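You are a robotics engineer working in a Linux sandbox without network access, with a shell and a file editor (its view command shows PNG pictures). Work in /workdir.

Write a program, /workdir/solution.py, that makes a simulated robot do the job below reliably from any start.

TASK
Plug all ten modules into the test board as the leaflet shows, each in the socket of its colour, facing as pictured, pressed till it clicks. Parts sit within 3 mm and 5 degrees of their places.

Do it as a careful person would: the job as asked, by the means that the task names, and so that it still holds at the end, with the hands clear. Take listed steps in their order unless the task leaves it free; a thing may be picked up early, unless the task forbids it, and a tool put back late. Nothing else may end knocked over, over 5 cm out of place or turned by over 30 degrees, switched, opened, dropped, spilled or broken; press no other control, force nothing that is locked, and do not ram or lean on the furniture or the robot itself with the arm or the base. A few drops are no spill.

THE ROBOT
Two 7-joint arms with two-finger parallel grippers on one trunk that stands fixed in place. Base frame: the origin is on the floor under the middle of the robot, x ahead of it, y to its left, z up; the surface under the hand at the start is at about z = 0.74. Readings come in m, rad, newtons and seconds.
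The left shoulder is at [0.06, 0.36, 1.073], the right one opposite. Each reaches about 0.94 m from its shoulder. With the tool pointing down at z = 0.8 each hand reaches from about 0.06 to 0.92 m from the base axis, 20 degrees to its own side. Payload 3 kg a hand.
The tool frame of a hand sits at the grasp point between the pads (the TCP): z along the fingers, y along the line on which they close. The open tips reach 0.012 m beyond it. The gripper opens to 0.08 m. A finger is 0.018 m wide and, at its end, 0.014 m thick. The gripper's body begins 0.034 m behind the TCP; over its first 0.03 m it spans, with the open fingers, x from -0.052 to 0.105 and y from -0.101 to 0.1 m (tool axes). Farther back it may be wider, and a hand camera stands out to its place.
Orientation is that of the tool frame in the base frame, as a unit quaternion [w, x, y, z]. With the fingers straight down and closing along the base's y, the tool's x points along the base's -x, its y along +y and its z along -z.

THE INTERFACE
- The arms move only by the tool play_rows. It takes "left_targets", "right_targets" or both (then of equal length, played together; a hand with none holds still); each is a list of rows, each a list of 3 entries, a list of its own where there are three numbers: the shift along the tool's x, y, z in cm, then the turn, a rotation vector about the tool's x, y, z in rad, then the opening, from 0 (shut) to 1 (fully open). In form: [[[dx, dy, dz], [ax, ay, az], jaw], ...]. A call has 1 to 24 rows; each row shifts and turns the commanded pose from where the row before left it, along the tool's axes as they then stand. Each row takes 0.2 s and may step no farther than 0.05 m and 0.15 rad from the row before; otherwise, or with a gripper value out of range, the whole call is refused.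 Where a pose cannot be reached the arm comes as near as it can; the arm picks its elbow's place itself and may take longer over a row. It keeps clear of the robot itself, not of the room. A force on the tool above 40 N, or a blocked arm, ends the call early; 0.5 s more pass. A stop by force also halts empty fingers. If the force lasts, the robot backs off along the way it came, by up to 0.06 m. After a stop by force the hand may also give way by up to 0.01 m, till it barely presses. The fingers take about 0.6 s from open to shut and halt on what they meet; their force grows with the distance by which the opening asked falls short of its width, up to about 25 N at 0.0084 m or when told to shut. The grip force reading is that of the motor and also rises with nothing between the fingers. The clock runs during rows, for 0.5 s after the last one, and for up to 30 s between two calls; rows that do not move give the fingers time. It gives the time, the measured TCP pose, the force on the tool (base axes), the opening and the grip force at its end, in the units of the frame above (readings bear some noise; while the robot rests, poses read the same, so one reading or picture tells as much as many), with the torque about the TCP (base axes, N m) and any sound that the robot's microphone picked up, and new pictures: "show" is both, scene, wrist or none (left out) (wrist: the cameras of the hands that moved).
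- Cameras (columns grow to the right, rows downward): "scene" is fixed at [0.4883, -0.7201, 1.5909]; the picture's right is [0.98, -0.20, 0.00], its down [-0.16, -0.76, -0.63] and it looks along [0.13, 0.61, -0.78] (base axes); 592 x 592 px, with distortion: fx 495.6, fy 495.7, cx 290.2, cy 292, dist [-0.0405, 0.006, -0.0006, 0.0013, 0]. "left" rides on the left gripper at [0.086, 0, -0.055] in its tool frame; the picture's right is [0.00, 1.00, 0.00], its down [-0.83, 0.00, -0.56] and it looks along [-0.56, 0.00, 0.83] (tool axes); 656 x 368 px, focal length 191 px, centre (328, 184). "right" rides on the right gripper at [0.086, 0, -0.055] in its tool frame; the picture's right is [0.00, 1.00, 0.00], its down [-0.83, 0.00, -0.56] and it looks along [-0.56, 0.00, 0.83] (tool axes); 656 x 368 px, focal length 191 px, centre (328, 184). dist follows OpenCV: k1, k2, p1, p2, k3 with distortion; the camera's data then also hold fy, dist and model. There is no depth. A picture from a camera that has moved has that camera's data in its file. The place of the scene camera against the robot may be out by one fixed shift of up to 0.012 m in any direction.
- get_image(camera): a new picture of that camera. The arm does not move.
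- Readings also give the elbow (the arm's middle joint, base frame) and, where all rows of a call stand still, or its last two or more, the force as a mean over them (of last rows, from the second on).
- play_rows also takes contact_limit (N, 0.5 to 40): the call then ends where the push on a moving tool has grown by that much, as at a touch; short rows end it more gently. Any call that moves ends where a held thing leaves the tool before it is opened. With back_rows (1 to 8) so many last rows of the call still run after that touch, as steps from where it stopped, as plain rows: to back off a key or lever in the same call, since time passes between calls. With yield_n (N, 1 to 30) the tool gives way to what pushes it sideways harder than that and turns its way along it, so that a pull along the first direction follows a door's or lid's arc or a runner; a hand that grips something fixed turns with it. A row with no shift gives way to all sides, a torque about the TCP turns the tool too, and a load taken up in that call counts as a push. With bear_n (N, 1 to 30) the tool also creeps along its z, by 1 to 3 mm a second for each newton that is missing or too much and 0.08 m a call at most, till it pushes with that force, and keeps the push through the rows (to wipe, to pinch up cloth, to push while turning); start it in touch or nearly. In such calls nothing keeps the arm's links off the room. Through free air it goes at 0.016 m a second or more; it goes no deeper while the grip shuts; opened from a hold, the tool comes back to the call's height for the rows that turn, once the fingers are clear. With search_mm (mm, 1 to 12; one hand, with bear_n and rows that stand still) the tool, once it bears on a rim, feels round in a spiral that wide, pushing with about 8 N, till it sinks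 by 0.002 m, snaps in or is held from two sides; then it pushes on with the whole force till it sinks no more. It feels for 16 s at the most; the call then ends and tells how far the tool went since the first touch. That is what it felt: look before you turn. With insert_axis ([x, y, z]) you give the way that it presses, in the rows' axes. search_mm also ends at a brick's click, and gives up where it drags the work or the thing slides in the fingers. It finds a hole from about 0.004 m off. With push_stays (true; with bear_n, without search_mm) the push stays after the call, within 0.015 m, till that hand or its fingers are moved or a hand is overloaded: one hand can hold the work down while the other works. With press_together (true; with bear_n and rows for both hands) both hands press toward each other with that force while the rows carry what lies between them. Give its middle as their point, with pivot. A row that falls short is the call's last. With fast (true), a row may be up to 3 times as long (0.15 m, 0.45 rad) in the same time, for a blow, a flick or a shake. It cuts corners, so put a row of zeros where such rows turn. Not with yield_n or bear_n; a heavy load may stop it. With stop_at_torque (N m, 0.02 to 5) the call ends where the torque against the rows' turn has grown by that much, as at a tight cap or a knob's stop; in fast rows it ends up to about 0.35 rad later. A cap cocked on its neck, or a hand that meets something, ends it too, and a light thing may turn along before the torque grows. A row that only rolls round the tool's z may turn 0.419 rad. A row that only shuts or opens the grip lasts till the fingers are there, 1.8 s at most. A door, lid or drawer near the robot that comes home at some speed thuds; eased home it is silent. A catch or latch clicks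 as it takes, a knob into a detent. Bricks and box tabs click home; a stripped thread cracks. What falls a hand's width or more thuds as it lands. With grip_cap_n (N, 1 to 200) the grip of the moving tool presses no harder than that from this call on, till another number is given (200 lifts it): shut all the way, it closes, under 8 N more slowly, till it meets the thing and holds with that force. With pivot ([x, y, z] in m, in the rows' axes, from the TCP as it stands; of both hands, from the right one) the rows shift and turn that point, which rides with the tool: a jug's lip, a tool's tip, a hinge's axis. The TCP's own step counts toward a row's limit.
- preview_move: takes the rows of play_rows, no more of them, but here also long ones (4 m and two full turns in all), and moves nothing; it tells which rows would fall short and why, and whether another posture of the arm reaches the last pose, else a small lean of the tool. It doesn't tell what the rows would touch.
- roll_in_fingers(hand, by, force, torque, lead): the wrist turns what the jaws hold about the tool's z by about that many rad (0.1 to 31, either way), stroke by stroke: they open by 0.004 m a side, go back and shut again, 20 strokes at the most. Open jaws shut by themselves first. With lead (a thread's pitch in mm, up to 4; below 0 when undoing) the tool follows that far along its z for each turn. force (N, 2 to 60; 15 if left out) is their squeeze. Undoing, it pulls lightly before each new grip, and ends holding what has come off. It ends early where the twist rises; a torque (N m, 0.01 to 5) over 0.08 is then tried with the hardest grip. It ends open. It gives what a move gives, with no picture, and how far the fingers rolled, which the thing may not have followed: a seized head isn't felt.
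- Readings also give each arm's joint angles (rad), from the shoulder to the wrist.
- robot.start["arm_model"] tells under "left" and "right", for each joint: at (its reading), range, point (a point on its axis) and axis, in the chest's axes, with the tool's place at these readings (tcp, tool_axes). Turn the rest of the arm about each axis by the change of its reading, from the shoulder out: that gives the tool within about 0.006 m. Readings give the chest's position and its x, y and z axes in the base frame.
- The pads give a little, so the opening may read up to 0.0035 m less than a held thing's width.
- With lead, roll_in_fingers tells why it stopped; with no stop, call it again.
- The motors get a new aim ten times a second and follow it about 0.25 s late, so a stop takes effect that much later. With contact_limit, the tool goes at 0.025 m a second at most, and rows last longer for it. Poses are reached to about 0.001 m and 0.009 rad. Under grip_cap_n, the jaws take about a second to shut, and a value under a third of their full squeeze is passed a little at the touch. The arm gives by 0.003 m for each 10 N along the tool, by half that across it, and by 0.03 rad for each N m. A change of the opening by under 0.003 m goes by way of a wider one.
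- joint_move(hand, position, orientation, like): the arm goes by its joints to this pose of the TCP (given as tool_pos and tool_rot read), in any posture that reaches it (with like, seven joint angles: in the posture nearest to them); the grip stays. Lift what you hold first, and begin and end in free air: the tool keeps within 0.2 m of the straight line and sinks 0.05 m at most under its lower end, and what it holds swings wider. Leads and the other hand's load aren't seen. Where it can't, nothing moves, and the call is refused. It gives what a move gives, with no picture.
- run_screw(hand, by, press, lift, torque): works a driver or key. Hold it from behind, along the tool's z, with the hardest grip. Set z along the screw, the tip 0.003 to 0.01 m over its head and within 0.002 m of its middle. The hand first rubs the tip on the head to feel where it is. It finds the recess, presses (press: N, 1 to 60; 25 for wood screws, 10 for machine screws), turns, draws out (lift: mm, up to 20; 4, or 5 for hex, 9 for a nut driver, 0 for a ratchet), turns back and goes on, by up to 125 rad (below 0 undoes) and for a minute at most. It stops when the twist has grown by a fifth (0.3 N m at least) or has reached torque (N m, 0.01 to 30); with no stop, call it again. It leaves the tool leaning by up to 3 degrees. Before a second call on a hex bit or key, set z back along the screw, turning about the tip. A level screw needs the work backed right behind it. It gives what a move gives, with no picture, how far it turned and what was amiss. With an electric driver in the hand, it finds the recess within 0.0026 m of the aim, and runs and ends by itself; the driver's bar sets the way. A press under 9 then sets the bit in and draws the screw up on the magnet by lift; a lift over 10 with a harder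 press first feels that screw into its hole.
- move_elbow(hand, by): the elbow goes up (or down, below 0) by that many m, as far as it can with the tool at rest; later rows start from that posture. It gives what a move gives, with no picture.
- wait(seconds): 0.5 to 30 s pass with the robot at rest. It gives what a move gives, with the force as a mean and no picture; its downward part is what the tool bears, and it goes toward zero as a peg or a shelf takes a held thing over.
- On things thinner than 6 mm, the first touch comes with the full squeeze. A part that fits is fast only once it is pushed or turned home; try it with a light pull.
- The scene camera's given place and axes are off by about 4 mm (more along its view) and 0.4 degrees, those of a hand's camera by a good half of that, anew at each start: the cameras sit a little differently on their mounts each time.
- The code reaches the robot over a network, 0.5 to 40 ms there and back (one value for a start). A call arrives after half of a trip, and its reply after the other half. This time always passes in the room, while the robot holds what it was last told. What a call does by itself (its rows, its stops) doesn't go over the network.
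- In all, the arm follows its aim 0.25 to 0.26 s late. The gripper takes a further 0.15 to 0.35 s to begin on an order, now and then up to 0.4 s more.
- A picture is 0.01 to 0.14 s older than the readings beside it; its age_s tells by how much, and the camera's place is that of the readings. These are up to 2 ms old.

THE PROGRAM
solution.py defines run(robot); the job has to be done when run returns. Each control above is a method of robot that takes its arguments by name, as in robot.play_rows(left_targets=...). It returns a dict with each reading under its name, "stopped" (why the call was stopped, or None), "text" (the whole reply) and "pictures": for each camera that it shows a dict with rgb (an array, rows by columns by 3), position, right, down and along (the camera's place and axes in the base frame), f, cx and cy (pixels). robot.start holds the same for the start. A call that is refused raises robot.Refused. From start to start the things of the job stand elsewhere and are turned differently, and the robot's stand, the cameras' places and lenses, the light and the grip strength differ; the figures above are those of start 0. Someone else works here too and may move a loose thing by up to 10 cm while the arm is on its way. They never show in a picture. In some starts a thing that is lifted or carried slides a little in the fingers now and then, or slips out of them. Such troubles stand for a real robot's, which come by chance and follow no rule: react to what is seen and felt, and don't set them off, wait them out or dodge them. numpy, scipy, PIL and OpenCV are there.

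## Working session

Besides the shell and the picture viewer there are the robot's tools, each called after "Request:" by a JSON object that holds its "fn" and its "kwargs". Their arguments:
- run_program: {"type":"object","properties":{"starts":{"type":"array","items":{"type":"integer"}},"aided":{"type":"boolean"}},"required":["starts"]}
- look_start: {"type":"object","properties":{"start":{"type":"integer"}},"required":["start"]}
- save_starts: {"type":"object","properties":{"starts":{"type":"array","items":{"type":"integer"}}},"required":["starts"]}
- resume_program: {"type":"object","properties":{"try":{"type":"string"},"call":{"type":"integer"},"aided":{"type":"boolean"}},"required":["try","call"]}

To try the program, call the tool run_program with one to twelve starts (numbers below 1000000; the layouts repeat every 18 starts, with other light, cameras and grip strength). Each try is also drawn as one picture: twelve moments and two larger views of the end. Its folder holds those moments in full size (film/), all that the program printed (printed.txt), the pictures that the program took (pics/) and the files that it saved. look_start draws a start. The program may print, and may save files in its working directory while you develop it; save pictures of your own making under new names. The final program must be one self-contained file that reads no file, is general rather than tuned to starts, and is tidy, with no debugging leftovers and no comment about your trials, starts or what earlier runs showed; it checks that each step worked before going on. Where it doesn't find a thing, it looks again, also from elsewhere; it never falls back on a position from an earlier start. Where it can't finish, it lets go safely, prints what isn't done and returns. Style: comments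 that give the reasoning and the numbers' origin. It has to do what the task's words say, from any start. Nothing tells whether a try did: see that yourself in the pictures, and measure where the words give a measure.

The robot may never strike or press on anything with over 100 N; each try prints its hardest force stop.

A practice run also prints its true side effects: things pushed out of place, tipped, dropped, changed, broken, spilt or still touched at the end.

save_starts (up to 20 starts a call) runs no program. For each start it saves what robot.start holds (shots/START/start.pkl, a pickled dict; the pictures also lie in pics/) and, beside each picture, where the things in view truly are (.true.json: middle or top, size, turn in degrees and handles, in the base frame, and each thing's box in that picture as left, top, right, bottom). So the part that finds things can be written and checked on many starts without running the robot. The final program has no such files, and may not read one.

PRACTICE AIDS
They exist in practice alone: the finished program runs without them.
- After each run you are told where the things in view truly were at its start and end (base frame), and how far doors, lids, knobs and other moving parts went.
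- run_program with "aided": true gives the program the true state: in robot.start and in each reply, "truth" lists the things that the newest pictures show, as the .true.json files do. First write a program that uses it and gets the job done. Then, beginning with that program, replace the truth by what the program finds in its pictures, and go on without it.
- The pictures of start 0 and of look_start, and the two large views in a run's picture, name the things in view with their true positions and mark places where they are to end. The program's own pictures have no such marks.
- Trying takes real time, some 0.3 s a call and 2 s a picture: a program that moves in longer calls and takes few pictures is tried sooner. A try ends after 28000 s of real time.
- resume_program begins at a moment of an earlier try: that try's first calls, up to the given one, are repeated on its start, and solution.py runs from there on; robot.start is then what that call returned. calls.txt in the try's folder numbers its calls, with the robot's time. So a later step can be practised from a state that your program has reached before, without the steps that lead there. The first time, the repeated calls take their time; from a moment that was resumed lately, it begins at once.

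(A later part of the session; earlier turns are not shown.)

```bash
cd /workdir && cat src/e_plan.py
```

```text
# ------------------------------------------------------------------ clearance

ORIGIN = GRID[0, 0] * (1, 1, 0)  # of the height maps; they cover the grid in cells of 1 mm
CRUISE = 70 * MM  # over the table; plugged modules stand 53 mm high
WRIST = 60 * MM * spread(400)[200:]  # the underside of the wrist's housing


def stamp(heights, shape, T):
    """Raises a height map to the shape's top."""
    corners = (carry(T, shape.corners) - ORIGIN)[:, :2] / MM
    (i0, j0), (i1, j1) = np.clip([corners.min(0), corners.max(0) + 1], 0, heights.shape).astype(int)
    cells = np.stack(np.meshgrid(np.arange(i0, i1), np.arange(j0, j1), [0], indexing="ij"), -1)
    starts = carry(inverse(T), ORIGIN + cells.reshape(-1, 3) * MM + (TABLE + 1) * Z)
    tops = 1 - shape.entries(starts, -T[2:3, :3]).min(1).reshape(cells.shape[:2])
    heights[i0:i1, j0:j1] = np.maximum(heights[i0:i1, j0:j1], tops)


def surface_points(solids, step):
    """Points about a step apart all over the solids, with their corners."""
    points = []
    for triangle in np.concatenate([solid.triangles for solid in solids]):
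        n = int(2 * np.linalg.norm(np.ptp(triangle, axis=0)) / step) + 1
        points += list(np.array([(i, j, n - i - j) for i in range(n + 1) for j in range(n + 1 - i)]) @ triangle / n)
    _, kept = np.unique(np.round(np.array(points) / step), axis=0, return_index=True)
    return np.vstack([solid.corners for solid in solids] + [np.array(points)[kept]])


@functools.lru_cache(None)
def finger_points(inner, outer):
    return surface_points(hand_shape(inner, outer).solids[3:], 4 * MM)


BODY_POINTS = surface_points(hand_shape(OPEN, OPEN).solids[:3], 11 * MM)


def headroom(heights, P, points):
    """How far the points, at each of the poses P, stay above a height map."""
    parts = []
    for part in np.array_split(np.float32(P), 1 + len(P) // 1000):
        world = carry(part, np.float32(points))
        under = sample(heights, (world - np.float32(ORIGIN))[..., 1::-1] * 1000, cv2.INTER_NEAREST)
        parts.append((world[..., 2] - TABLE - under).min(-1))
    return np.concatenate(parts)


class Relief:
    """The heights of everything on the table, widened by what the poses may be off.

    A hand that is clear of a height map can also come and go straight up and down.
    """

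    def __init__(self, ground, things=()):
        heights = ground.copy()
        for shape, T in things:
            stamp(heights, shape, T)
        self.tight, self.roomy = (cv2.dilate(heights, round_brush(mm)) for mm in (2, 7))

    def squeeze(self, hand, P, inner, outer):
        """A cost for how closely the hand passes things at these poses; infinite if it touches."""
        fingers = finger_points(inner, outer)
        cost, tips = np.full(len(P), np.inf), headroom(self.tight, P, fingers)
        free = tips > 0.3 * MM
        P = P[free]
        body = np.minimum(headroom(self.roomy, P, BODY_POINTS),
                          headroom(self.roomy, pose(hand.wrist(P)[0]), WRIST))
        cost[free] = (np.clip(1 - tips[free] / (3 * MM), 0, None) + np.clip(1 - body / (10 * MM), 0, None)
                      + 0.6 * (headroom(self.roomy, P, fingers) < 0) + np.where(body > 0.5 * MM, 0, np.inf))
        return cost


def aloft(hand, P, height=CRUISE, slide=10 * MM):
    """The poses, raised where the hand or its load would hang lower than that over the table.

    The load may have slid down in the fingers.
    """
    lowest = carry(P, hand_shape(0, OPEN).corners)[..., 2].min(-1)
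    if hand.load:
        lowest = np.minimum(lowest, carry(P @ inverse(hand.grip), hand.load.kind.hull)[..., 2].min(-1) - slide)
    return raised(P, np.maximum(TABLE + height - lowest, 0))


def route(hand, relief, start, goal):
    """A path from a station to above the goal at a safe height, or None.

    Where the leaflet is in the way of a turning hand, or the arm is too short for it, the hand
    comes back toward the robot to turn.
    """
    ends = [start, hand.station(goal)]
    for height, pull in itertools.product((CRUISE, CRUISE + 0.04), (0, 0.06, 0.12, 0.2)):
        a, b = (np.r_[aloft(hand, glide([end])[0], height)[:3, 3], end[3:]] for end in ends)
        via = [end - np.r_[unit((end[:3] - hand.shoulder) * (1, 1, 0)) * pull, 0, 0, 0, 0] for end in (a, b)]
        across = aloft(hand, glide([a, *via, b]), height)
        spare = SPAN - np.linalg.norm(hand.wrist(across)[0] - hand.shoulder, axis=-1)
        if spare[1:].min(initial=1) > 0 and np.isfinite(relief.squeeze(hand, across[1:], 0, OPEN)).all():
            return np.concatenate([glide([start, a]), across[1:]])
    return None


def cheapest(cost, P, count=5):
    """Indices of the cheapest poses, leaving out those that are turned much like an earlier one."""
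    cost = cost.copy()
    for _ in range(count):
        if np.isfinite(cost).any():
            k = cost.argmin()
            yield k
            cost[angle_between(P, P[k]) < 14 * DEG] = np.inf


def shortlist(cost, count):
    """Indices of at most so many of the lowest finite costs."""
    return np.argsort(cost)[:min(count, np.isfinite(cost).sum())]


# ------------------------------------------------------------------ the bench

class Module:
    """A module that has been found; sure tells whether its facing is beyond doubt."""

    def __init__(self, kind, T, sure):
        self.kind, self.pose, self.sure = kind, T, sure
        self.socket = None  # once it is plugged
        self.judged = False  # whether it has been decided if it must be moved early
        self.moved = False  # whether the robot has put it where it is

    @property
    def middle(self):
        return carry(self.pose, self.kind.middle[None])[0]


class Bench:
    """What is known of the things on the table."""

    def __init__(self):
        self.board = self.leaflet = self.region = None
        self.fixtures, self.modules = [], []
        self.ground = np.zeros(np.multiply(GRID.shape[:2], round(CELL / MM)), np.float32)

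    def seat(self, socket):
        """The pose of a module that is plugged into this socket."""
        return self.board @ pose((socket[0] * MM, socket[1] * MM, SEAT))

    def loose(self, kind=None):
        return [m for m in self.modules if m.socket is None and kind in (None, m.kind)]

    def plugged(self):
        return [m for m in self.modules if m.socket]

    def vacant(self, kind):
        return [s for s in kind.sockets if all(m.socket != s for m in self.modules)]

    def missing(self):
        return [kind for kind in KINDS if len(self.loose(kind)) < len(self.vacant(kind))]

    def knows(self, middle):
        return any(np.linalg.norm(module.middle - middle) < 10 * MM for module in self.modules)

    def in_socket(self, module):
        return any(np.linalg.norm((self.seat(socket) - module.pose)[:3, 3]) < 7 * MM for socket in module.kind.sockets)

    def relief(self, without=None, filled=()):
        """The relief without one module, and with more sockets (kind, socket) taken as filled."""
        return Relief(self.ground, [(m.kind.shape, m.pose) for m in self.modules if m is not without]
                      + [(kind.shape, self.seat(socket)) for kind, socket in filled])

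    def sight(self, view, place=None, without=None, margin=7):
        """A view read for what is at a place: known modules before it hide it, the rest are backdrop."""
        reach = np.inf if place is None else np.linalg.norm(place - view.eye)
        before, behind = [(LEAFLET, self.leaflet)], list(self.fixtures)
        for module in self.modules:
            if module is not without:
                near = np.linalg.norm(module.middle - view.eye) < reach
                (before if near else behind).append((module.kind.shape, module.pose))
        return Sight(view, behind, before, margin)

    def shows(self, views):
        """Whether the fixtures are where these views show them. Right fits get 0.4 to 0.7."""
        sights = [Sight(view) for view in views]
        return bool(self.fixtures) and all(edge_support(sights, *fixture) > 0.25 for fixture in self.fixtures)

    def find_fixtures(self, views):
        """Finds the mat, the leaflet, the board and the holders in the views of a survey."""
        sights = [Sight(view) for view in views]
        mat, self.leaflet = find_mat(sights), find_leaflet(sights)
        free = mat & ~in_rectangle(GRID, self.leaflet, (-400, 400), (0, 400))
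        green = [np.clip(s.odds("green") - np.maximum(s.odds("grey"), 0), 0, None) for s in sights]
        self.board = find_plate(sights, from_above(sights, green, 16 * MM) * free, BOARD, BOARD.solids[1])
        for module in self.plugged():
            module.pose = self.seat(module.socket)
        self.fixtures = [(BOARD, self.board)]
        grey = from_above(sights, [s.odds("grey") for s in sights], 6 * MM)
        for holder in HOLDERS:
            free &= ~covered(*self.fixtures[-1])
            self.fixtures.append((holder, find_plate(sights, np.where(free, grey, -1), holder, holder.solids[0])))
        self.map_out(sights, mat)

    def calibrate(self, views, hands):
        """Fits the cameras' mounts and the hands' offsets so that all views agree on the board."""
        fit_edges([Sight(view) for view in views], BOARD, self.board, FLAT,
                  (8, 6, 5, 4, 3, 3, 2, 2, 1.5, 1.5), hands)

    def map_out(self, sights, mat):
        """Maps the heights of all but the modules, and the region where modules can lie.

        Anything broad that is not known, like the stock bin, counts as 100 mm high, and all
        beside and behind the mat as a wall.
        """
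        known = np.any([covered(*thing) for thing in self.fixtures + [(LEAFLET, self.leaflet)]], 0)
        strange = from_above(sights, [ODD + 4 - s.likelihood("mat") for s in sights], 0) > 0
        clutter = ndimage.binary_opening(strange & ~grown(known, 12), round_brush(10))
        heights = np.where(mat, 0.1 * clutter, 0.5) * (GRID[..., 0] > 0.36)
        reach = np.hypot(GRID[..., 0] - 0.06, abs(GRID[..., 1]) - 0.36) < 0.92  # from the shoulders
        self.region = (ndimage.binary_erosion(mat & ~clutter, round_brush(12)) & reach
                       & ~covered(LEAFLET, self.leaflet))
        self.ground = cv2.resize(np.float32(heights), self.ground.shape[::-1], interpolation=cv2.INTER_NEAREST)
        stamp(self.ground, LEAFLET, self.leaflet @ pose((0, -10 * MM, 0)))  # its pose is the least sure
        for shape, T in self.fixtures:
            stamp(self.ground, shape, T)

    def rest(self, kind, T):
        """The pose, put exactly upright if it nearly is and the module leans on nothing."""
        tilt = np.arccos(np.clip(T[2, 2], -1, 1))
        upright = T @ pose(kind.middle) @ pose(rotation=turn(unit(np.cross(Z, T[2, :3])) * tilt)) @ pose(-kind.middle)
        levels = TABLE + np.array([0, 6, 16]) * MM  # the mat, a plate, the board or a pocket's rim
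        gaps = levels - upright[2, 3]
        if tilt > 8 * DEG or abs(gaps).min() > 2 * MM:
            return T
        upright = raised(upright, gaps[abs(gaps).argmin()])
        body = kind.shape.points[kind.shape.points[:, 2] > 8.9 * MM]
        return upright if tilt < 3 * DEG or headroom(self.relief().tight, upright[None], body) > 0 else T


# ------------------------------------------------------------------- planning

Plan = collections.namedtuple("Plan", "cost hand module grip width opening socket")

PAD = np.array([(x, 0, z) for x in range(-8, 9, 2) for z in range(-5, 12, 2)]) * MM  # 4 mm2 each
MOST_LEAN = 66 * DEG  # beyond this the wrist comes too near the table
RELEASE = 6  # mm by which the fingers open to let go
# How a module may be put down, and at what cost: upright, or on a side on the way to that.
STANCES = [(0, np.eye(3))] + [(8, turn(s * axis * np.pi / 2)) for s in (-1, 1) for axis in (X, Y)]


def held_width(kind, axis):
    """The width in mm that the fingers close on across the module's x or y (0, 1)."""
    return round(2 * kind.body[1, axis] / MM)


def square(G):
    """Whether grips close across the module's x or y; only then does it keep its pose in them."""
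    return abs(G[..., :2, 1]).max(-1) > 0.9999


@functools.lru_cache(None)
def grips(kind, axis):
    """The ways to hold a module across its x or y (0, 1): tool poses in the module's frame,
    the pads' area of contact in mm2, and how far its middle lies beside the pin's axis."""
    beside, height, pitch = (a.ravel() for a in np.meshgrid(
        np.arange(-24, 25, 2) * MM, np.arange(2, 45, 2) * MM, np.arange(-180, 180, 5) * DEG))
    G = pose(np.stack([beside, 0 * beside, height], 1), DOWN @ turn(np.outer(pitch, Y)))
    x, _, z = np.moveaxis(carry(np.float32(G), np.float32(PAD)), -1, 0)
    touch = (abs(x) < kind.body[1, 1 - axis]) & (kind.body[0, 2] < z) & (z < kind.body[1, 2])
    area = 4 * touch.sum(1)
    offset = abs((x * touch).sum(1)) * 4 / np.maximum(area, 1)
    G, area, offset = (a[area >= 40] for a in (G, area, offset))
    G = np.concatenate([pose(rotation=turn(Z * np.pi * (half + (1 - axis) / 2))) @ G for half in (0, 1)])
    fits = carry(inverse(G), kind.hull)[..., 2].min(1) > -31 * MM  # the palm is 34 mm up
    return G[fits], np.tile(area, 2)[fits], np.tile(offset, 2)[fits]


def pinches(module):
    """Grips that close level on whatever of the module comes between the pads, near its middle:
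    tool poses in the module's frame, widths (mm), and costs for how likely it is to twist out."""
    points = carry(module.pose, surface_points(module.kind.shape.solids, 2 * MM)) - module.middle
    shifts = np.array([(x, 0, -z) for x in range(-6, 7, 3) for z in range(2, 15, 3)]) * MM
    found = []
    for yaw, pitch in itertools.product(np.arange(0, 360, 10) * DEG, np.arange(-36, 37, 18) * DEG):
        R = attitude(yaw) @ turn(pitch * Y)
        for shift in shifts:
            local = points @ R - shift
            local = local[(abs(local[:, 0]) < 9 * MM) & (local[:, 2] < 12 * MM)]
            if len(local) > len(points) / 5:
                low, high = local[:, 1].min(), local[:, 1].max()
                a, b = (local[abs(local[:, 1] - side) < 1.5 * MM].mean(0) for side in (low, high))
                cost = 6 * np.hypot(*(a - b)[::2]) / (high - low) + 0.15 * np.linalg.norm(shift) / MM
                found.append((pose(module.middle + R @ (shift + Y * (low + high) / 2), R), (high - low) / MM, cost))
    P, widths, costs = map(np.array, zip(*found))
    return inverse(module.pose) @ P, 2 * np.int32(np.ceil(widths / 2)), costs


def stood(kind, R):
    """The module's pose when it rests on the table in this rotation, its middle over the origin."""
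    return pose(-(R @ kind.middle) * (1, 1, 0) + (TABLE - (kind.hull @ R[2]).min()) * Z, R)


def stance_costs(kind, G):
    """For each stance and grip, the cost of putting the module down so on the open mat.

    The last stance is the last resort: anyhow, with the tool straight down.
    """
    corners, costs = hand_shape(0, OPEN).corners, []
    for cost, R in STANCES:
        P = stood(kind, R) @ G
        room = (P[:, 2, :3] @ corners.T).min(1) + P[:, 2, 3] - TABLE
        cost = cost + (lean_angle(P) / (50 * DEG)) ** 2 + np.clip(1 - room / (6 * MM), 0, None)
        costs.append(np.where((room > 1 * MM) & (lean_angle(P) < MOST_LEAN) & square(G), cost, np.inf))
    return np.array(costs + [np.full(len(G), 16)])


class Planner:
    """Chooses where to look from, how to grip and where to put down, by adding up costs."""

    def __init__(self, bench, hands):
        self.bench, self.hands = bench, hands
        self.failed = []  # tool poses at which a grip went wrong

    def pick_costs(self, hand, relief, module, G, width, cost):
        """Adds the cost of picking the module up to each grip's, and gives the openings (mm).

        The fingers pass 8 mm to each side of the module, or 4 mm where there is no room.
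        """
        P = module.pose @ G
        cost = cost + hand.strain(P) + (lean_angle(P) / (40 * DEG)) ** 2
        for T in self.failed:
            cost += 2 * ((angle_between(P, T) < 20 * DEG) & (np.linalg.norm(P[:, :3, 3] - T[:3, 3], axis=1) < 0.01))
        corners = hand_shape(width, width + 8).corners
        cost[headroom(relief.tight, P, corners) < 0] = np.inf
        best, squeeze = shortlist(cost, 1500), np.full((2, len(G)), np.inf)
        squeeze[0, best] = relief.squeeze(hand, P[best], width, width + 16)
        squeeze[1, best] = relief.squeeze(hand, P[best], width, width + 8) + 0.3
        return cost + squeeze.min(0), width + 16 - 8 * squeeze.argmin(0)

    def plug_plans(self, module, sockets, filled=()):
        """Ways to take the module straight into one of the sockets, once others are filled.

        To bear the push, the pads must hold it well, right over its pin and nearly from above.
        """
        kind, relief, plans = module.kind, self.bench.relief(module), []
        later = self.bench.relief(module, filled) if filled else relief
        over = np.array([raised(self.bench.seat(socket), RIM - SEAT + 1 * MM) for socket in sockets])
        sockets = list(itertools.compress(sockets, headroom(relief.tight, over, kind.shape.points) > 0))
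        for hand, axis in itertools.product(self.hands, (0, 1)):
            G, area, offset = grips(kind, axis)
            firm = (area >= 110) & (offset < 2.5 * MM) & (lean_angle(G) < 31 * DEG)
            G, width = G[firm], held_width(kind, axis)
            cost = 150 / area[firm] + 0.2 * offset[firm] / MM + (lean_angle(G) / (20 * DEG)) ** 2
            cost, opening = self.pick_costs(hand, later, module, G, width, cost)
            for socket in sockets:
                P = self.bench.seat(socket) @ G
                total = cost + hand.strain(P) + 0.05 * abs(hand.wrist(P)[1] - hand.wrist(module.pose @ G)[1])
                best = np.isfinite(total)
                # The module may slide 2 mm up between the pads under the push.
                total[best] += relief.squeeze(hand, raised(P[best], -2 * MM), width, width + RELEASE)
                plans += [Plan(total[k], hand, module, G[k], width, opening[k], socket)
                          for k in cheapest(total, P, 3)]
        return plans

    def lift_plans(self, module, relief, G, width, cost):
        """The best of these grips for each hand."""
        for hand in self.hands if len(G) else ():
            total, opening = self.pick_costs(hand, relief, module, G, width, cost)
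            yield from (Plan(total[k], hand, module, G[k], width, opening[k], None) for k in cheapest(total, G))

    def move_plans(self, module):
        """Ways to take the module to the open mat, upright if that can be done in one go."""
        relief, plans = self.bench.relief(module), []
        for axis in (0, 1):
            G, area, offset = grips(module.kind, axis)
            cost = 150 / area + 0.03 * offset / MM + stance_costs(module.kind, G).min(0)
            usable = lean_angle(module.pose @ G) < MOST_LEAN
            plans += self.lift_plans(module, relief, G[usable], held_width(module.kind, axis), cost[usable])
        return plans

    def pinch_plans(self, module):
        """Ways to take the module there anyhow, for when its flat sides cannot be got at."""
        relief, (G, widths, cost) = self.bench.relief(module), pinches(module)
        return [plan for width in np.unique(widths).tolist()
                for plan in self.lift_plans(module, relief, G[widths == width], width, cost[widths == width])]

    def berths(self, hand):
        """Poses at which to put down what the hand holds, best first.

        They lie well away from other things and near the middle that both hands reach. An
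        upright module is turned like the board, so that the wrist can follow from there to the
        socket; one on its side is turned so that it is easiest to stand up next.
        """
        kind, relief = hand.load.kind, self.bench.relief()
        stances = [R for _, R in STANCES] + [DOWN @ hand.grip[:3, :3].T]
        stance = stood(kind, stances[stance_costs(kind, hand.grip[None]).argmin()])
        stance = aloft(hand, stance @ hand.grip, 0, 0) @ inverse(hand.grip)
        room = cv2.distanceTransform(np.uint8(relief.tight < 1 * MM), cv2.DIST_L2, 5)[::4, ::4] * MM
        usable = (self.bench.region & (room > 45 * MM) & (GRID[..., 0] > 0.38))[::5, ::5]
        spots, room = GRID[::5, ::5][usable] * (1, 1, 0), room[::5, ::5][usable]
        yaws = np.arange(-180, 180, 15) * DEG
        T = pose(spots[:, None], turn(np.outer(yaws, Z)) @ self.bench.board[:3, :3]) @ stance
        cost = (4 * np.linalg.norm(spots - (0.52, 0, 0), axis=1) + np.clip(1 - room / 0.08, 0, None))[:, None]
        lying = stance[2, 2] < 0.9
        T, cost = T.reshape(-1, 4, 4), (cost + 0.15 * abs(yaws) * (not lying)).ravel()
        cost += hand.strain(T @ hand.grip)
        width = round(float(hand.read("gripper_width")) / MM)
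        best = shortlist(cost, 3000)
        T, cost = T[best], cost[best] + relief.squeeze(hand, raised(T[best], 1 * MM) @ hand.grip, width, width + 16)
        best = list(cheapest(cost, T, len(yaws)))
        for k in best if lying else ():
            cost[k] += min([plan.cost for plan in self.move_plans(Module(kind, T[k], True))], default=20)
        return [T[k] for k in sorted(best, key=cost.__getitem__)]

    def viewpoints(self, hand, relief, target, views, distance):
        """Tool poses, best first, that show the target from other sides than the views do."""
        leans = [(0, 0, 0)] + [(lean * np.cos(a), lean * np.sin(a), 0)
                               for lean in (20 * DEG, 40 * DEG) for a in np.arange(8) * np.pi / 4]
        R = np.concatenate([attitude(np.arange(24) * 15 * DEG, lean) for lean in leans])
        sides = np.array([(np.sin(z) * np.cos(a), np.sin(z) * np.sin(a), np.cos(z))
                          for z in np.radians([25, 40, 52]) for a in np.arange(12) * 30 * DEG])
        seen = -sides @ (R @ LENS[:3, :3])  # the target's direction in the camera's frame
        row = seen[..., 1] / seen[..., 2]
        i, j = np.nonzero((seen[..., 2] > 0.7) & (-0.65 < row) & (row < 0.12))  # above the fingers
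        R, sides, centred = R[i], sides[j], seen[i, j, 2]
        P = pose(target + sides * distance - R @ LENS[:3, 3], R)
        back = (aloft(hand, P)[:, 2, 3] - P[:, 2, 3]) / sides[:, 2]
        P[:, :3, 3] += sides * back[:, None]
        rays = pose(target, np.eye(3) * sides[:, None])
        hidden = headroom(relief.tight, rays, np.outer(np.arange(30, 150, 4) * MM, (1, 1, 1))) < 0
        cost = (hand.strain(P) + 0.15 * abs(hand.wrist(P)[1] - hand.read("joint angles")[6]) + 0.6 * lean_angle(P)
                + 1 - centred + 10 * back + abs(sides[:, 2] - 0.77) + 1.5 * hidden
                + 0.1 * DICE.random(len(P)))  # so that looking again does not repeat a mistake
        for view in views:
            cost += 2 * np.clip(sides @ unit(view.eye - target), 0, 1) ** 3
        best = shortlist(cost, 600)
        P, cost = P[best], cost[best] + 2 * relief.squeeze(hand, raised(P[best], -10 * MM), 0, OPEN)
        return [P[k] for k in cheapest(cost, P, 8)]
```

```bash
cd /workdir && cat dev/hooks.py && cat dev/L && cat dev/ed.py && cat dev/pushes.py
```

```text
# ---- development hooks (not part of the final program)
import pickle as _pk, time as _tm, traceback as _tb, sys as _sys
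_EL=[]; _CAP=[3400]; _LOG=[]; _PICS=[]; _T=[None]; _TR=[]; _t0=_tm.time()
def _say(*a):
    open('log.txt','a').write(f'[{_T[0]:6.1f}] '+' '.join(str(x) for x in a)+'\n')
_print=print
def print(*a):
    _say('##',*a)
    if 'module plugged' not in a[0]: _print(f'[{_T[0]:.0f}]',a[0].replace('setback: the ','').replace(' module',''))
def _r(a,n=1): return np.round(np.asarray(a,float),n).tolist()
def _err(A,B):
    e=inverse(A)@B; return _r(e[:3,3]*1e3),_r(np.degrees(turn_vector(e[:3,:3])))
def _true(kind,T):
    best=None
    for t in _TR:
        if t['name'].split()[0]==kind.name and max(t['size'])<0.05:
            c=carry(T,np.array([[0,0,t['size'][2]/2]]))[0]-t['centre']
            if best is None or np.linalg.norm(c)<np.linalg.norm(best[0]): best=(c,t)
    if best is None: return 'notruth'
    c,t=best; tilt=np.degrees(np.arccos(np.clip(T[2,2],-1,1)))
    return f"TRUE d{_r(c*1e3)} yaw{np.degrees(near_angle(np.arctan2(T[1,0],T[0,0])-t['yaw']*DEG,0)):.0f} tilt{tilt:.0f}/{t.get('tilt')}"
class _Robot:
    def __init__(s,r): s.r=r; s.start=r.start; s.Refused=r.Refused; _T[0]=r.start['t']; s.n=0
    def __getattr__(s,name):
        def call(**k):
            s.n+=1
            if _T[0]>_CAP[0]: _CAP[0]=1e9; raise Stuck('dev time cap')
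            try: out=getattr(s.r,name)(**k)
            except s.Refused as e: _say('REFUSED',name,e); raise
            _T[0]=out.get('t',_T[0])
            if out.get('truth') is not None and name=='get_image':
                t=out['truth']; _TR[:]=t['things'] if isinstance(t,dict) else t
            if name=='play_rows':
                side='left' if 'left_targets' in k else 'right'; opt={a:b for a,b in k.items() if not a.endswith('targets')}
                extra=[l for l in out['text'].split('\n') if l.startswith(('heard','stopped','the ','stops'))]
                _say(f'  c{s.n} {side[0]} {len(k[side+"_targets"])}r',{a:b for a,b in opt.items() if a!='insert_axis'} or '',out[side+'_tool_pos'],'F',out[side+'_contact_force'],'w',out[side+'_gripper_width'],*(e[:110] for e in extra))
                el=out[side+'_elbow']; q=out[side+'_joint angles']; _EL.append((_T[0],side,el,q,out[side+'_tool_pos']))
                if abs(el[1])>0.5 or el[2]<1.0: _say('ELBOW',side,el,q)
                for w in ('leant','blocked'):
                    if w in out['text']: _say('CONTACT',out['text'][out['text'].index(w)-80:][:220].replace('\n',' | ')); _print(f'[{_T[0]:.0f}] CONTACT',w)
            elif name=='preview_move':
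                if 'every row is in reach' not in out['text']: _say('  preview:',out['text'][:260].replace('\n',' | '))
            elif name=='joint_move': _say(f'joint_move',out['stopped'],[e[2:4] for e in _EL if e[1]==k['hand']][-1],out[k['hand']+'_joint angles'])
            return out
        return call
def _wrap(cls,name,before=None,after=None):
    f=getattr(cls,name)
    def g(*a,**k):
        if before: before(*a,**k)
        out=f(*a,**k)
        if after: after(out,*a,**k)
        return out
    setattr(cls,name,g)
def _look(v,h):
    v.id=len(_PICS); _PICS.append(dict(side=h.side,f=v.focal,centre=v.centre,told=v.told,width=v.width,truth=list(_TR),t=_T[0])); _say(f'  pic {v.id}')
_wrap(Hand,'look',after=_look)
def _state(job): return dict(mods=[(m.kind.name,m.pose,m.socket) for m in job.bench.modules],fix=[T for _,T in job.bench.fixtures],leaf=job.bench.leaflet,hands={h.side:(h.mount,h.offset,h.balance) for h in job.hands})
_JOB=[None]
def _rec(tag,m,T,**k): _LOG.append(dict(tag=tag,kind=m.kind.name,pics=[s.view.id for s in m.sights],T=T,state=_state(_JOB[0]),t=_T[0],**k))
def _bel(out,m,T):
    if out<100: return
    _rec('believes',m,T,out=out); _say('merit',int(out),m.kind.name,_r(T[:3,3],3),'up',_r(T[2,:3],2),int(m.score(T[None],True)[0]),_r(m.colours(T)),_r(edge_support(m.sights,m.kind.shape,T),2))
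_wrap(Matcher,'merit',after=_bel)
def _conf(out,m,T):
    seen=fit_edges(m.sights,m.kind.shape,T,FREE); mid=carry(np.array([T,seen]),m.kind.middle[None])[:,0]
    _rec('confirms',m,T,out=out); _say('confirms',out,m.kind.name,'off',[_r(np.linalg.norm(np.diff(s.view.project(mid),axis=0))) for s in m.sights],_r(m.colours(seen)),_r(edge_support(m.sights,m.kind.shape,seen),2),_true(m.kind,T))
_wrap(Matcher,'confirms',after=_conf)
def _inhand(tag,h):
    v=h.look(); T=h.pose@inverse(h.grip); _LOG.append(dict(tag=tag,kind=h.load.kind.name,pics=[v.id],T=T,grip=h.grip,state=_state(_JOB[0]),t=_T[0])); _say(tag,h.load.kind.name,_true(h.load.kind,T))
_wrap(Job,'pick',after=lambda o,j,p:_inhand('lifted',p.hand))
_wrap(Job,'bring',after=lambda o,j,h,*a:_inhand('inhand',h))
def _plugged(o,j,h,so):
    h.look(); m=[m for m in j.bench.modules if m.socket==so][0]; _say('seated',m.kind.name,_true(m.kind,m.pose))
_wrap(Job,'plug',after=_plugged)
_sits=misfit
def misfit(S,kind,seat):
    out=_sits(S,kind,seat); seen=fit_edges(S,kind.shape,seat,FREE,(4,3,2,1.5))
    _LOG.append(dict(tag='sits',kind=kind.name,pics=[s.view.id for s in S],T=seat,state=_state(_JOB[0]),t=_T[0],out=out)); _say('sits',_r(out,2),kind.name,_err(seat,seen),_r(edge_support(S,kind.shape,seen),2),_true(kind,seat)); return out
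_wrap(Matcher,'facing',after=lambda out,m,T:(_rec('facing',m,out[0],out=out[1]),_say('facing',m.kind.name,out[1],len(m.sights),_true(m.kind,out[0]))))
_wrap(Job,'pick',before=lambda j,p:_say('PICK',p.module.kind.name,p.hand.side,f'cost {p.cost:.1f} axis {int(abs(p.grip[1,1])>.5) if square(p.grip) else "PINCH"} w {p.width} pitch {lean_angle(p.grip)/DEG:.0f} lean {lean_angle(p.module.pose@p.grip)/DEG:.0f}',_r(p.grip[:3,3]*1e3),'open',p.opening,'socket',p.socket,'goal',_r((p.module.pose@p.grip)[:3,3],4)))
_wrap(Job,'bring',after=lambda out,j,h,*a:_say('brought',_r(out[:3,3],4),'up',_r(out[2,:3],2),'tcp goal',_r((out@h.grip)[:3,3],4),f'lean {lean_angle(out@h.grip)/DEG:.0f}'))
for _n in ('survey','put_down','inspect','recover','park'): _wrap(Job,_n,before=lambda j,*a,_n=_n,**k:(_n!='park' or [h for h in j.out if h is not k.get('but')]) and _say(_n.upper()))
_wrap(Job,'follow_lead',before=lambda j,s:_say('LEAD',_r(s,3)))
_wrap(Job,'recognise',before=lambda j,v,s,*k:_say('RECOGNISE',_r(s,3)))
_wrap(Job,'__init__',after=lambda o,j,r:_JOB.__setitem__(0,j))
_wrap(Bench,'shows',after=lambda o,b,v:b.fixtures and _say('shows',o,[_r(edge_support([Sight(x) for x in v],*f),2) for f in b.fixtures],'board',_r(b.board[:3,3],4),[_r(h.offset*1e3) for h in _JOB[0].hands]))
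_run=run
def run(robot):
    r=_Robot(robot)
    try: _run(r)
    except Exception: _print(_tb.format_exc()[-1200:])
    _print(f'end t={_T[0]:.0f} calls {r.n} pics {len(_PICS)} real {_tm.time()-_t0:.0f} cpu {_tm.process_time():.0f} rss {__import__("resource").getrusage(0).ru_maxrss//1000}')
    _pk.dump(dict(el=_EL,log=_LOG,pics=_PICS,state=_state(_JOB[0]),ground=_JOB[0].bench.ground.astype(np.float16),region=_JOB[0].bench.region,start={k:v for k,v in robot.start.items() if k!='pictures'}),open('job.pkl','wb'))
#!/bin/sh
# L run from to [all]
if [ -n "$4" ]; then cat /workdir/runs/$1/log.txt; else grep -v "^\[ *[0-9.]*\]   \(c[0-9]\|pic\)" /workdir/runs/$1/log.txt | grep -v "PARK\|RECOGNISE"; fi | cut -c1-${W:-210} | awk -F'[][]' -v a=$2 -v b=$3 '$2>=a && $2<=b'
def sub(f,a,b):
    s=open(f).read(); assert s.count(a)==1,(f,a,s.count(a)); open(f,'w').write(s.replace(a,b))
def cut(f,a,b,new=''):
    s=open(f).read(); assert s.count(a)==1,(f,a,s.count(a)); i=s.index(a); j=s.index(b,i) if b else len(s); open(f,'w').write(s[:i]+new+s[j:])
a,b,c,d,e,f=['/workdir/src/'+n for n in('a_geometry.py','b_models.py','c_vision.py','d_hand.py','e_plan.py','f_job.py')]; h='/workdir/dev/hooks.py'
import re,glob,sys
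for f in sorted(sum([glob.glob(f'/workdir/runs/{a}*/log.txt') for a in sys.argv[1:]],[])):
    kind=None; goal=None; out=[]; prev=0
    for l in open(f):
        m=re.search(r'PICK (\w+) (\w+) cost \S+ axis (\d) pitch (\d+)',l)
        if m: kind=m.group(1)+m.group(3)+'p'+m.group(4)
        m=re.search(r'tcp goal \[(.*?)\]',l)
        if m: goal=eval(m.group(1))
        t=float(l[1:7])
        if 'search_mm' in l:
            p=eval(re.search(r'\} (\[.*?\])',l).group(1)); d=re.search(r'first touch: (\[.*?\])',l)
            d=eval(d.group(1)) if d else [0,0,0]
            out.append(f"{kind}:{(p[2]-goal[2])*1e3:.1f}/{d[2]*1e3:.1f}{'S' if 'snap' in l else '-'}{t-prev:.0f}s")
        prev=t
    print(f.split('/')[-2],' '.join(out))
```

```bash
cd /workdir && for r in runs/019_* runs/020_* runs/021_*; do echo "== $r"; grep -E "PICK yellow.*socket \(|lifted yellow|inhand yellow|seated yellow|sits .* yellow" $r/log.txt | tail -6 | cut -c1-190; done
```

```text
== runs/019_start211
== runs/019_start212
[ 953.1] lifted yellow TRUE d[-0.6, -0.5, -0.4] yaw-0 tilt0/1
== runs/019_start213
[ 948.2] lifted yellow TRUE d[-1.0, -0.6, -0.1] yaw-0 tilt0/0
== runs/019_start215
[ 874.9] lifted yellow TRUE d[-0.7, 0.3, -0.4] yaw0 tilt0/0
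== runs/019_start218
[ 544.4] lifted yellow TRUE d[-0.2, 0.6, 0.5] yaw-1 tilt90/90
[ 569.2] inhand yellow TRUE d[-0.7, -1.4, -1.2] yaw0 tilt0/1
[ 966.1] lifted yellow TRUE d[0.4, 0.3, -0.4] yaw0 tilt0/0
== runs/019_start220
[ 944.5] lifted yellow TRUE d[0.3, 0.4, -0.2] yaw0 tilt0/0
[ 964.8] inhand yellow TRUE d[1.0, 0.1, -0.1] yaw0 tilt0/0
== runs/019_start222
[ 903.0] lifted yellow TRUE d[0.6, -1.2, -1.2] yaw0 tilt0/1
== runs/019_start224
== runs/020_start234
[ 801.0] inhand yellow TRUE d[0.4, -2.2, -2.1] yaw-0 tilt0/0
[1806.3] PICK yellow right cost 0.9 axis 1 w 12 pitch 0 lean 0 [0.0, 0.0, 26.0] open 28 socket (68, -46.3) goal [0.4798, 0.1616, 0.766]
[1829.8] lifted yellow TRUE d[-0.7, -0.2, 0.7] yaw0 tilt0/3
[1839.3] inhand yellow TRUE d[-0.4, -0.8, 0.9] yaw0 tilt0/2
[1853.4] seated yellow TRUE d[-0.2, -0.5, -0.7] yaw-0 tilt0/1
[1884.2] sits 0.18 yellow ([-0.6, 0.1, -0.4], [-0.3, 0.7, -0.1]) 0.59 TRUE d[-0.2, -0.5, -0.7] yaw-0 tilt0/1
== runs/020_start236
[ 537.2] lifted yellow TRUE d[-0.1, -0.7, -1.1] yaw-1 tilt89/90
[ 561.1] inhand yellow TRUE d[-2.3, 0.0, 0.5] yaw-1 tilt0/1
== runs/020_start237
[2466.4] PICK yellow right cost 0.9 axis 1 w 12 pitch 0 lean 0 [0.0, 0.0, 26.0] open 28 socket (68, -46.3) goal [0.5652, -0.2819, 0.772]
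[2490.0] lifted yellow TRUE d[-0.4, -0.0, 0.7] yaw-0 tilt0/0
[2503.8] inhand yellow TRUE d[-1.0, 0.9, 0.2] yaw-0 tilt0/0
[2519.1] seated yellow TRUE d[0.2, -0.5, 0.3] yaw-0 tilt0/0
[2579.0] sits 0.12 yellow ([-0.1, -0.0, -0.3], [0.5, 0.3, -0.2]) 0.6 TRUE d[0.2, -0.5, 0.3] yaw-0 tilt0/0
== runs/020_start246
[1889.9] PICK yellow right cost 1.2 axis 1 w 12 pitch 5 lean 5 [0.0, 0.0, 26.0] open 28 socket (68, -46.3) goal [0.4953, -0.2973, 0.766]
[1920.2] lifted yellow TRUE d[0.1, -0.1, -0.8] yaw0 tilt0/0
[1936.5] inhand yellow TRUE d[0.2, -0.2, -1.3] yaw0 tilt0/0
[1958.0] seated yellow TRUE d[0.2, 0.5, -0.7] yaw-1 tilt0/2
[2022.9] sits 0.3 yellow ([0.2, 0.2, 0.4], [1.3, 0.7, 0.2]) 0.38 TRUE d[0.2, 0.5, -0.7] yaw-1 tilt0/2
== runs/020_start247
[2361.9] PICK yellow right cost 1.0 axis 1 w 12 pitch 0 lean 8 [0.0, 0.0, 26.0] open 28 socket (68, -46.3) goal [0.6311, -0.0836, 0.772]
[2377.7] lifted yellow TRUE d[0.4, 0.7, -2.0] yaw-0 tilt9/9
[2391.5] inhand yellow TRUE d[-1.1, 1.0, -1.3] yaw-0 tilt0/0
[2410.8] seated yellow TRUE d[0.1, -0.9, -0.7] yaw1 tilt0/1
[2440.2] sits 0.11 yellow ([0.1, 0.2, -0.2], [-0.3, -0.3, -0.8]) 0.54 TRUE d[0.1, -0.9, -0.7] yaw1 tilt0/1
== runs/020_start249
[2380.8] PICK yellow right cost 0.9 axis 1 w 12 pitch 0 lean 0 [0.0, 0.0, 26.0] open 28 socket (68, -46.3) goal [0.5848, -0.4852, 0.766]
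[2394.8] lifted yellow TRUE d[-0.1, -0.9, -0.4] yaw-0 tilt0/1
[2406.9] inhand yellow TRUE d[-0.8, -1.3, 1.8] yaw0 tilt0/1
[2418.7] seated yellow TRUE d[-0.1, -1.0, -0.7] yaw-1 tilt0/1
[2450.3] sits 0.14 yellow ([0.1, 0.0, -0.4], [0.6, -0.2, 0.4]) 0.59 TRUE d[-0.1, -1.0, -0.7] yaw-1 tilt0/1
== runs/021_start254
[1607.6] PICK yellow left cost 0.8 axis 1 w 12 pitch 0 lean 0 [0.0, 0.0, 26.0] open 28 socket (68, -46.3) goal [0.4611, -0.1186, 0.766]
[1627.8] lifted yellow TRUE d[-0.2, 0.9, -0.6] yaw-0 tilt0/1
[1634.4] inhand yellow TRUE d[-0.4, 0.6, -0.2] yaw0 tilt0/1
[1656.6] seated yellow TRUE d[1.5, 0.4, -0.7] yaw-0 tilt0/3
[1686.4] sits 0.66 yellow ([0.3, -0.0, 0.7], [2.7, -1.8, -0.8]) 0.44 TRUE d[1.5, 0.4, -0.7] yaw-0 tilt0/3
[1711.6] sits 0.39 yellow ([0.2, -0.9, 0.4], [0.2, -1.9, -1.9]) 0.49 TRUE d[1.5, 0.4, -0.7] yaw-0 tilt0/3
== runs/021_start258
[1888.2] inhand yellow TRUE d[-0.4, 2.3, 0.2] yaw0 tilt0/1
[1927.6] PICK yellow left cost 0.8 axis 1 w 12 pitch 0 lean 0 [0.0, 0.0, 26.0] open 28 socket (68, -46.3) goal [0.5008, -0.0011, 0.766]
[1951.3] lifted yellow TRUE d[-0.6, -0.1, -0.1] yaw-0 tilt0/2
[1960.5] inhand yellow TRUE d[-0.0, 0.2, -0.3] yaw0 tilt0/2
[1983.7] seated yellow TRUE d[0.1, 0.2, -0.7] yaw-0 tilt0/2
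[2013.2] sits 0.51 yellow ([0.3, 0.2, 0.4], [1.8, -1.9, -0.3]) 0.61 TRUE d[0.1, 0.2, -0.7] yaw-0 tilt0/2
== runs/021_start260
[1739.5] PICK yellow right cost 1.5 axis 0 w 21 pitch 5 lean 5 [0.0, 2.0, 26.0] open 37 socket (68, -46.3) goal [0.7367, -0.1139, 0.772]
[1754.9] lifted yellow TRUE d[0.4, -0.5, -0.1] yaw-0 tilt0/0
[1768.0] inhand yellow TRUE d[-1.2, -0.2, 0.4] yaw0 tilt0/0
[1781.5] seated yellow TRUE d[0.0, -0.7, -0.7] yaw-0 tilt0/1
[1820.5] sits 0.47 yellow ([-0.4, -0.4, 0.1], [-2.3, 0.6, 0.3]) 0.42 TRUE d[0.0, -0.7, -0.7] yaw-0 tilt0/1
== runs/021_start266
[2259.6] PICK yellow right cost 2.6 axis 0 w 21 pitch 10 lean 10 [0.0, 4.0, 26.0] open 37 socket (68, -46.3) goal [0.8462, -0.1063, 0.766]
[2272.9] lifted yellow TRUE d[1.1, -0.6, -0.2] yaw0 tilt0/0
[2289.8] inhand yellow TRUE d[0.5, -0.7, -0.2] yaw1 tilt0/0
[2313.4] seated yellow TRUE d[1.2, 1.0, -0.7] yaw-1 tilt0/4
[2376.6] sits 0.88 yellow ([-0.3, 0.6, 0.8], [3.9, 2.1, 1.3]) 0.5 TRUE d[1.2, 1.0, -0.7] yaw-1 tilt0/4
[2402.4] sits 0.73 yellow ([-0.2, -0.0, 0.5], [3.2, 1.8, 1.2]) 0.63 TRUE d[1.2, 1.0, -0.7] yaw-1 tilt0/4
== runs/021_start269
[1432.9] lifted yellow TRUE d[-0.1, -1.3, 0.1] yaw-0 tilt0/1
[1483.6] PICK yellow left cost 1.4 axis 0 w 21 pitch 5 lean 5 [-0.0, -2.0, 26.0] open 37 socket (68, -46.3) goal [0.6004, 0.0535, 0.782]
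[1507.4] lifted yellow TRUE d[-0.4, -0.2, 0.2] yaw0 tilt0/0
[1517.5] inhand yellow TRUE d[0.1, -0.5, 0.3] yaw0 tilt0/0
[1536.8] seated yellow TRUE d[1.1, -0.5, -0.7] yaw-0 tilt0/2
[1562.9] sits 0.47 yellow ([0.0, 0.3, 0.4], [2.3, -0.6, -0.2]) 0.54 TRUE d[1.1, -0.5, -0.7] yaw-0 tilt0/2
```

```bash
cd /workdir && W=260 dev/L 021_start266 2289 2314 all; W=260 dev/L 021_start254 1634 1657 all;  W=260 dev/L 021_start258 1960 1984 all; W=260 dev/L 020_start237 2503 2520 all
```

```text
[2289.8]   c1240 r 5r {'contact_limit': 3.0} [0.6674, -0.0572, 0.8002] F [0.1, -0.5, -0.3] w 0.0201
[2289.8]   pic 212
[2289.8] inhand yellow TRUE d[0.5, -0.7, -0.2] yaw1 tilt0/0
[2289.8] brought [0.6642, -0.058, 0.7563] up [-0.0, -0.0, 1.0] tcp goal [0.6686, -0.058, 0.7822] lean 10
[2291.4]   c1242 r 5r {'contact_limit': 3.0} [0.6692, -0.0579, 0.7917] F [0.3, -0.3, 0.1] w 0.0201
[2292.9]   c1243 r 5r {'contact_limit': 3.0} [0.6672, -0.0573, 0.7911] F [0.4, 0.7, -0.1] w 0.0201
[2294.4]   c1244 r 5r {'contact_limit': 3.0} [0.6684, -0.0583, 0.7922] F [0.5, 0.0, 1.0] w 0.0201
[2295.9]   c1245 r 5r {'contact_limit': 3.0} [0.6682, -0.0573, 0.7919] F [-0.2, 0.6, -0.1] w 0.0201
[2302.8]   c1246 r 8r {'bear_n': 25, 'search_mm': 4} [0.6669, -0.0589, 0.7843] F [-0.2, 0.1, -1.9] w 0.0201 the right tool went since the first touch: [-0.0013, -0.0015, -0.0047] stopped in row 8 (right hand): it sank and bears again, or is held from two sides
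[2303.9]   c1247 r 3r  [0.6669, -0.0589, 0.7843] F [1.2, 1.0, 2.7] w 0.0201
[2305.0]   c1248 r 3r  [0.6669, -0.0589, 0.7843] F [-0.6, -0.7, 10.1] w 0.0201
[2306.1]   c1249 r 3r  [0.6668, -0.0592, 0.783] F [4.9, 3.6, 13.8] w 0.0201 heard: snap
[2307.2]   c1250 r 3r  [0.667, -0.0591, 0.783] F [-1.1, -1.1, 9.7] w 0.0201
[2308.3]   c1251 r 3r  [0.667, -0.059, 0.7829] F [-1.4, -1.4, 2.2] w 0.0201
[2309.4]   c1252 r 3r  [0.667, -0.059, 0.7829] F [-0.6, 0.7, -0.3] w 0.0201
[2310.7]   c1253 r 3r  [0.667, -0.059, 0.7829] F [-0.6, 0.0, 0.2] w 0.026
[2313.4]   c1254 r 6r {'contact_limit': 6} [0.6679, -0.0599, 0.8174] F [-0.5, -0.6, -0.3] w 0.026
[2313.4] ## yellow module plugged
[2313.4]   pic 213
[2313.4] seated yellow TRUE d[1.2, 1.0, -0.7] yaw-1 tilt0/4
[2313.4] INSPECT
[2313.4] PARK
[1634.4]   c866 l 6r {'contact_limit': 3.0} [0.6152, -0.0582, 0.7997] F [0.6, 0.8, 0.8] w 0.0109
[1634.4]   pic 158
[1634.4] inhand yellow TRUE d[-0.4, 0.6, -0.2] yaw0 tilt0/1
[1634.4] brought [0.6145, -0.0576, 0.7563] up [0.0, 0.0, 1.0] tcp goal [0.6145, -0.0579, 0.7819] lean 0
[1636.1]   c868 l 5r {'contact_limit': 3.0} [0.6156, -0.0579, 0.7908] F [0.4, 0.0, -0.2] w 0.0109
[1637.6]   c869 l 5r {'contact_limit': 3.0} [0.6149, -0.0586, 0.7908] F [-0.4, -0.3, 0.1] w 0.0109
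[1644.5]   c870 l 8r {'bear_n': 25, 'search_mm': 4} [0.613, -0.0575, 0.7845] F [1.7, -0.6, -1.3] w 0.0109 the left tool went since the first touch: [-0.001, 0.0016, -0.0038] stopped in row 8 (left hand): it sank and bears again, or is held from two sides; the 
[1645.6]   c871 l 3r  [0.613, -0.0576, 0.7845] F [-2.7, 3.1, 7.7] w 0.0109
[1646.7]   c872 l 3r  [0.6128, -0.0574, 0.7845] F [-0.4, -0.8, 12.3] w 0.0109
[1647.8]   c873 l 3r  [0.6131, -0.0572, 0.7816] F [1.9, -1.5, 13.3] w 0.0109 heard: snap
[1649.0]   c874 l 3r  [0.6132, -0.0573, 0.7816] F [1.3, -1.7, 7.1] w 0.0109
[1650.1]   c875 l 3r  [0.6133, -0.0573, 0.7816] F [0.1, 0.3, 2.9] w 0.0109
[1651.2]   c876 l 3r  [0.6133, -0.0573, 0.7816] F [1.3, -0.7, -2.4] w 0.0109
[1652.3]   c877 l 3r  [0.6133, -0.0573, 0.7816] F [0.1, 0.1, -0.4] w 0.0109
[1653.9]   c878 l 3r  [0.6132, -0.0573, 0.7807] F [0.6, 0.5, 0.0] w 0.0171
[1656.6]   c879 l 6r {'contact_limit': 6} [0.6133, -0.0576, 0.816] F [-1.1, 0.1, -0.2] w 0.0171
[1656.6] ## yellow module plugged
[1656.6]   pic 159
[1656.6] seated yellow TRUE d[1.5, 0.4, -0.7] yaw-0 tilt0/3
[1656.6] INSPECT
[1960.5]   c1047 l 5r {'contact_limit': 3.0} [0.6143, -0.0086, 0.7998] F [0.5, -0.3, 0.0] w 0.0112
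[1960.5]   pic 174
[1960.5] inhand yellow TRUE d[-0.0, 0.2, -0.3] yaw0 tilt0/2
[1960.5] brought [0.6141, -0.0078, 0.7563] up [0.0, 0.0, 1.0] tcp goal [0.6141, -0.0083, 0.7823] lean 0
[1962.2]   c1049 l 5r {'contact_limit': 3.0} [0.6142, -0.0074, 0.7916] F [0.4, -1.2, -0.8] w 0.0112
[1963.8]   c1050 l 5r {'contact_limit': 3.0} [0.6142, -0.0087, 0.7901] F [0.3, 0.5, 1.0] w 0.0112
[1965.3]   c1051 l 5r {'contact_limit': 3.0} [0.615, -0.0091, 0.7922] F [-0.8, 0.4, -0.5] w 0.0112
[1966.8]   c1052 l 5r {'contact_limit': 3.0} [0.6142, -0.0092, 0.7909] F [1.3, 0.1, 0.1] w 0.0112
[1972.7]   c1053 l 8r {'bear_n': 25, 'search_mm': 4} [0.613, -0.0085, 0.7851] F [1.3, -0.5, 0.1] w 0.0111 the left tool went since the first touch: [-0.0014, 0.0008, -0.0025] stopped in row 8 (left hand): it sank and bears again, or is held from two sides; the
[1973.8]   c1054 l 3r  [0.6129, -0.0085, 0.7851] F [0.0, 1.5, 7.7] w 0.0111
[1974.9]   c1055 l 3r  [0.6129, -0.0084, 0.7851] F [-0.7, 0.9, 15.0] w 0.0111
[1976.1]   c1056 l 3r  [0.6129, -0.008, 0.7818] F [1.6, -1.4, 14.1] w 0.0111 heard: snap
[1977.2]   c1057 l 3r  [0.6131, -0.0081, 0.7817] F [0.3, -0.9, 6.7] w 0.0111
[1978.3]   c1058 l 3r  [0.6131, -0.0082, 0.7818] F [0.1, 0.6, 3.0] w 0.0111
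[1979.5]   c1059 l 3r  [0.6132, -0.0081, 0.7818] F [-2.2, -1.8, -1.0] w 0.0111
[1981.0]   c1060 l 3r  [0.6143, -0.0081, 0.7828] F [-0.7, 0.6, -0.1] w 0.0172
[1983.7]   c1061 l 6r {'contact_limit': 6} [0.6138, -0.0065, 0.8184] F [0.6, 0.5, 0.0] w 0.0172
[1983.7] ## yellow module plugged
[1983.7]   pic 175
[1983.7] seated yellow TRUE d[0.1, 0.2, -0.7] yaw-0 tilt0/2
[1983.7] INSPECT
[2503.8]   c1296 r 5r {'contact_limit': 3.0} [0.6148, -0.0581, 0.7995] F [0.2, -0.4, 0.4] w 0.011
[2503.8]   pic 247
[2503.8] inhand yellow TRUE d[-1.0, 0.9, 0.2] yaw-0 tilt0/0
[2503.8] brought [0.6142, -0.0585, 0.7563] up [0.0, 0.0, 1.0] tcp goal [0.6142, -0.0585, 0.7823] lean 0
[2505.5]   c1298 r 5r {'contact_limit': 3.0} [0.6156, -0.0588, 0.7924] F [0.7, -0.3, -0.7] w 0.011
[2507.0]   c1299 r 5r {'contact_limit': 3.0} [0.615, -0.0582, 0.791] F [0.3, 1.3, -0.9] w 0.011
[2514.8]   c1300 r 8r {'bear_n': 25, 'search_mm': 4} [0.6139, -0.0575, 0.7819] F [-0.5, 0.3, 0.9] w 0.011 the right tool went since the first touch: [-0.0002, 0.0005, -0.0065] heard: snap stopped in row 8 (right hand): it sank and bears again, or is held from 
[2516.4]   c1301 r 3r  [0.6139, -0.0575, 0.7819] F [0.5, 0.1, -0.5] w 0.017
[2519.1]   c1302 r 6r {'contact_limit': 6} [0.614, -0.0561, 0.816] F [0.6, -0.5, 0.6] w 0.017
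[2519.1] ## yellow module plugged
[2519.1]   pic 248
[2519.1] seated yellow TRUE d[0.2, -0.5, 0.3] yaw-0 tilt0/0
[2519.1] INSPECT
[2519.1] PARK
```

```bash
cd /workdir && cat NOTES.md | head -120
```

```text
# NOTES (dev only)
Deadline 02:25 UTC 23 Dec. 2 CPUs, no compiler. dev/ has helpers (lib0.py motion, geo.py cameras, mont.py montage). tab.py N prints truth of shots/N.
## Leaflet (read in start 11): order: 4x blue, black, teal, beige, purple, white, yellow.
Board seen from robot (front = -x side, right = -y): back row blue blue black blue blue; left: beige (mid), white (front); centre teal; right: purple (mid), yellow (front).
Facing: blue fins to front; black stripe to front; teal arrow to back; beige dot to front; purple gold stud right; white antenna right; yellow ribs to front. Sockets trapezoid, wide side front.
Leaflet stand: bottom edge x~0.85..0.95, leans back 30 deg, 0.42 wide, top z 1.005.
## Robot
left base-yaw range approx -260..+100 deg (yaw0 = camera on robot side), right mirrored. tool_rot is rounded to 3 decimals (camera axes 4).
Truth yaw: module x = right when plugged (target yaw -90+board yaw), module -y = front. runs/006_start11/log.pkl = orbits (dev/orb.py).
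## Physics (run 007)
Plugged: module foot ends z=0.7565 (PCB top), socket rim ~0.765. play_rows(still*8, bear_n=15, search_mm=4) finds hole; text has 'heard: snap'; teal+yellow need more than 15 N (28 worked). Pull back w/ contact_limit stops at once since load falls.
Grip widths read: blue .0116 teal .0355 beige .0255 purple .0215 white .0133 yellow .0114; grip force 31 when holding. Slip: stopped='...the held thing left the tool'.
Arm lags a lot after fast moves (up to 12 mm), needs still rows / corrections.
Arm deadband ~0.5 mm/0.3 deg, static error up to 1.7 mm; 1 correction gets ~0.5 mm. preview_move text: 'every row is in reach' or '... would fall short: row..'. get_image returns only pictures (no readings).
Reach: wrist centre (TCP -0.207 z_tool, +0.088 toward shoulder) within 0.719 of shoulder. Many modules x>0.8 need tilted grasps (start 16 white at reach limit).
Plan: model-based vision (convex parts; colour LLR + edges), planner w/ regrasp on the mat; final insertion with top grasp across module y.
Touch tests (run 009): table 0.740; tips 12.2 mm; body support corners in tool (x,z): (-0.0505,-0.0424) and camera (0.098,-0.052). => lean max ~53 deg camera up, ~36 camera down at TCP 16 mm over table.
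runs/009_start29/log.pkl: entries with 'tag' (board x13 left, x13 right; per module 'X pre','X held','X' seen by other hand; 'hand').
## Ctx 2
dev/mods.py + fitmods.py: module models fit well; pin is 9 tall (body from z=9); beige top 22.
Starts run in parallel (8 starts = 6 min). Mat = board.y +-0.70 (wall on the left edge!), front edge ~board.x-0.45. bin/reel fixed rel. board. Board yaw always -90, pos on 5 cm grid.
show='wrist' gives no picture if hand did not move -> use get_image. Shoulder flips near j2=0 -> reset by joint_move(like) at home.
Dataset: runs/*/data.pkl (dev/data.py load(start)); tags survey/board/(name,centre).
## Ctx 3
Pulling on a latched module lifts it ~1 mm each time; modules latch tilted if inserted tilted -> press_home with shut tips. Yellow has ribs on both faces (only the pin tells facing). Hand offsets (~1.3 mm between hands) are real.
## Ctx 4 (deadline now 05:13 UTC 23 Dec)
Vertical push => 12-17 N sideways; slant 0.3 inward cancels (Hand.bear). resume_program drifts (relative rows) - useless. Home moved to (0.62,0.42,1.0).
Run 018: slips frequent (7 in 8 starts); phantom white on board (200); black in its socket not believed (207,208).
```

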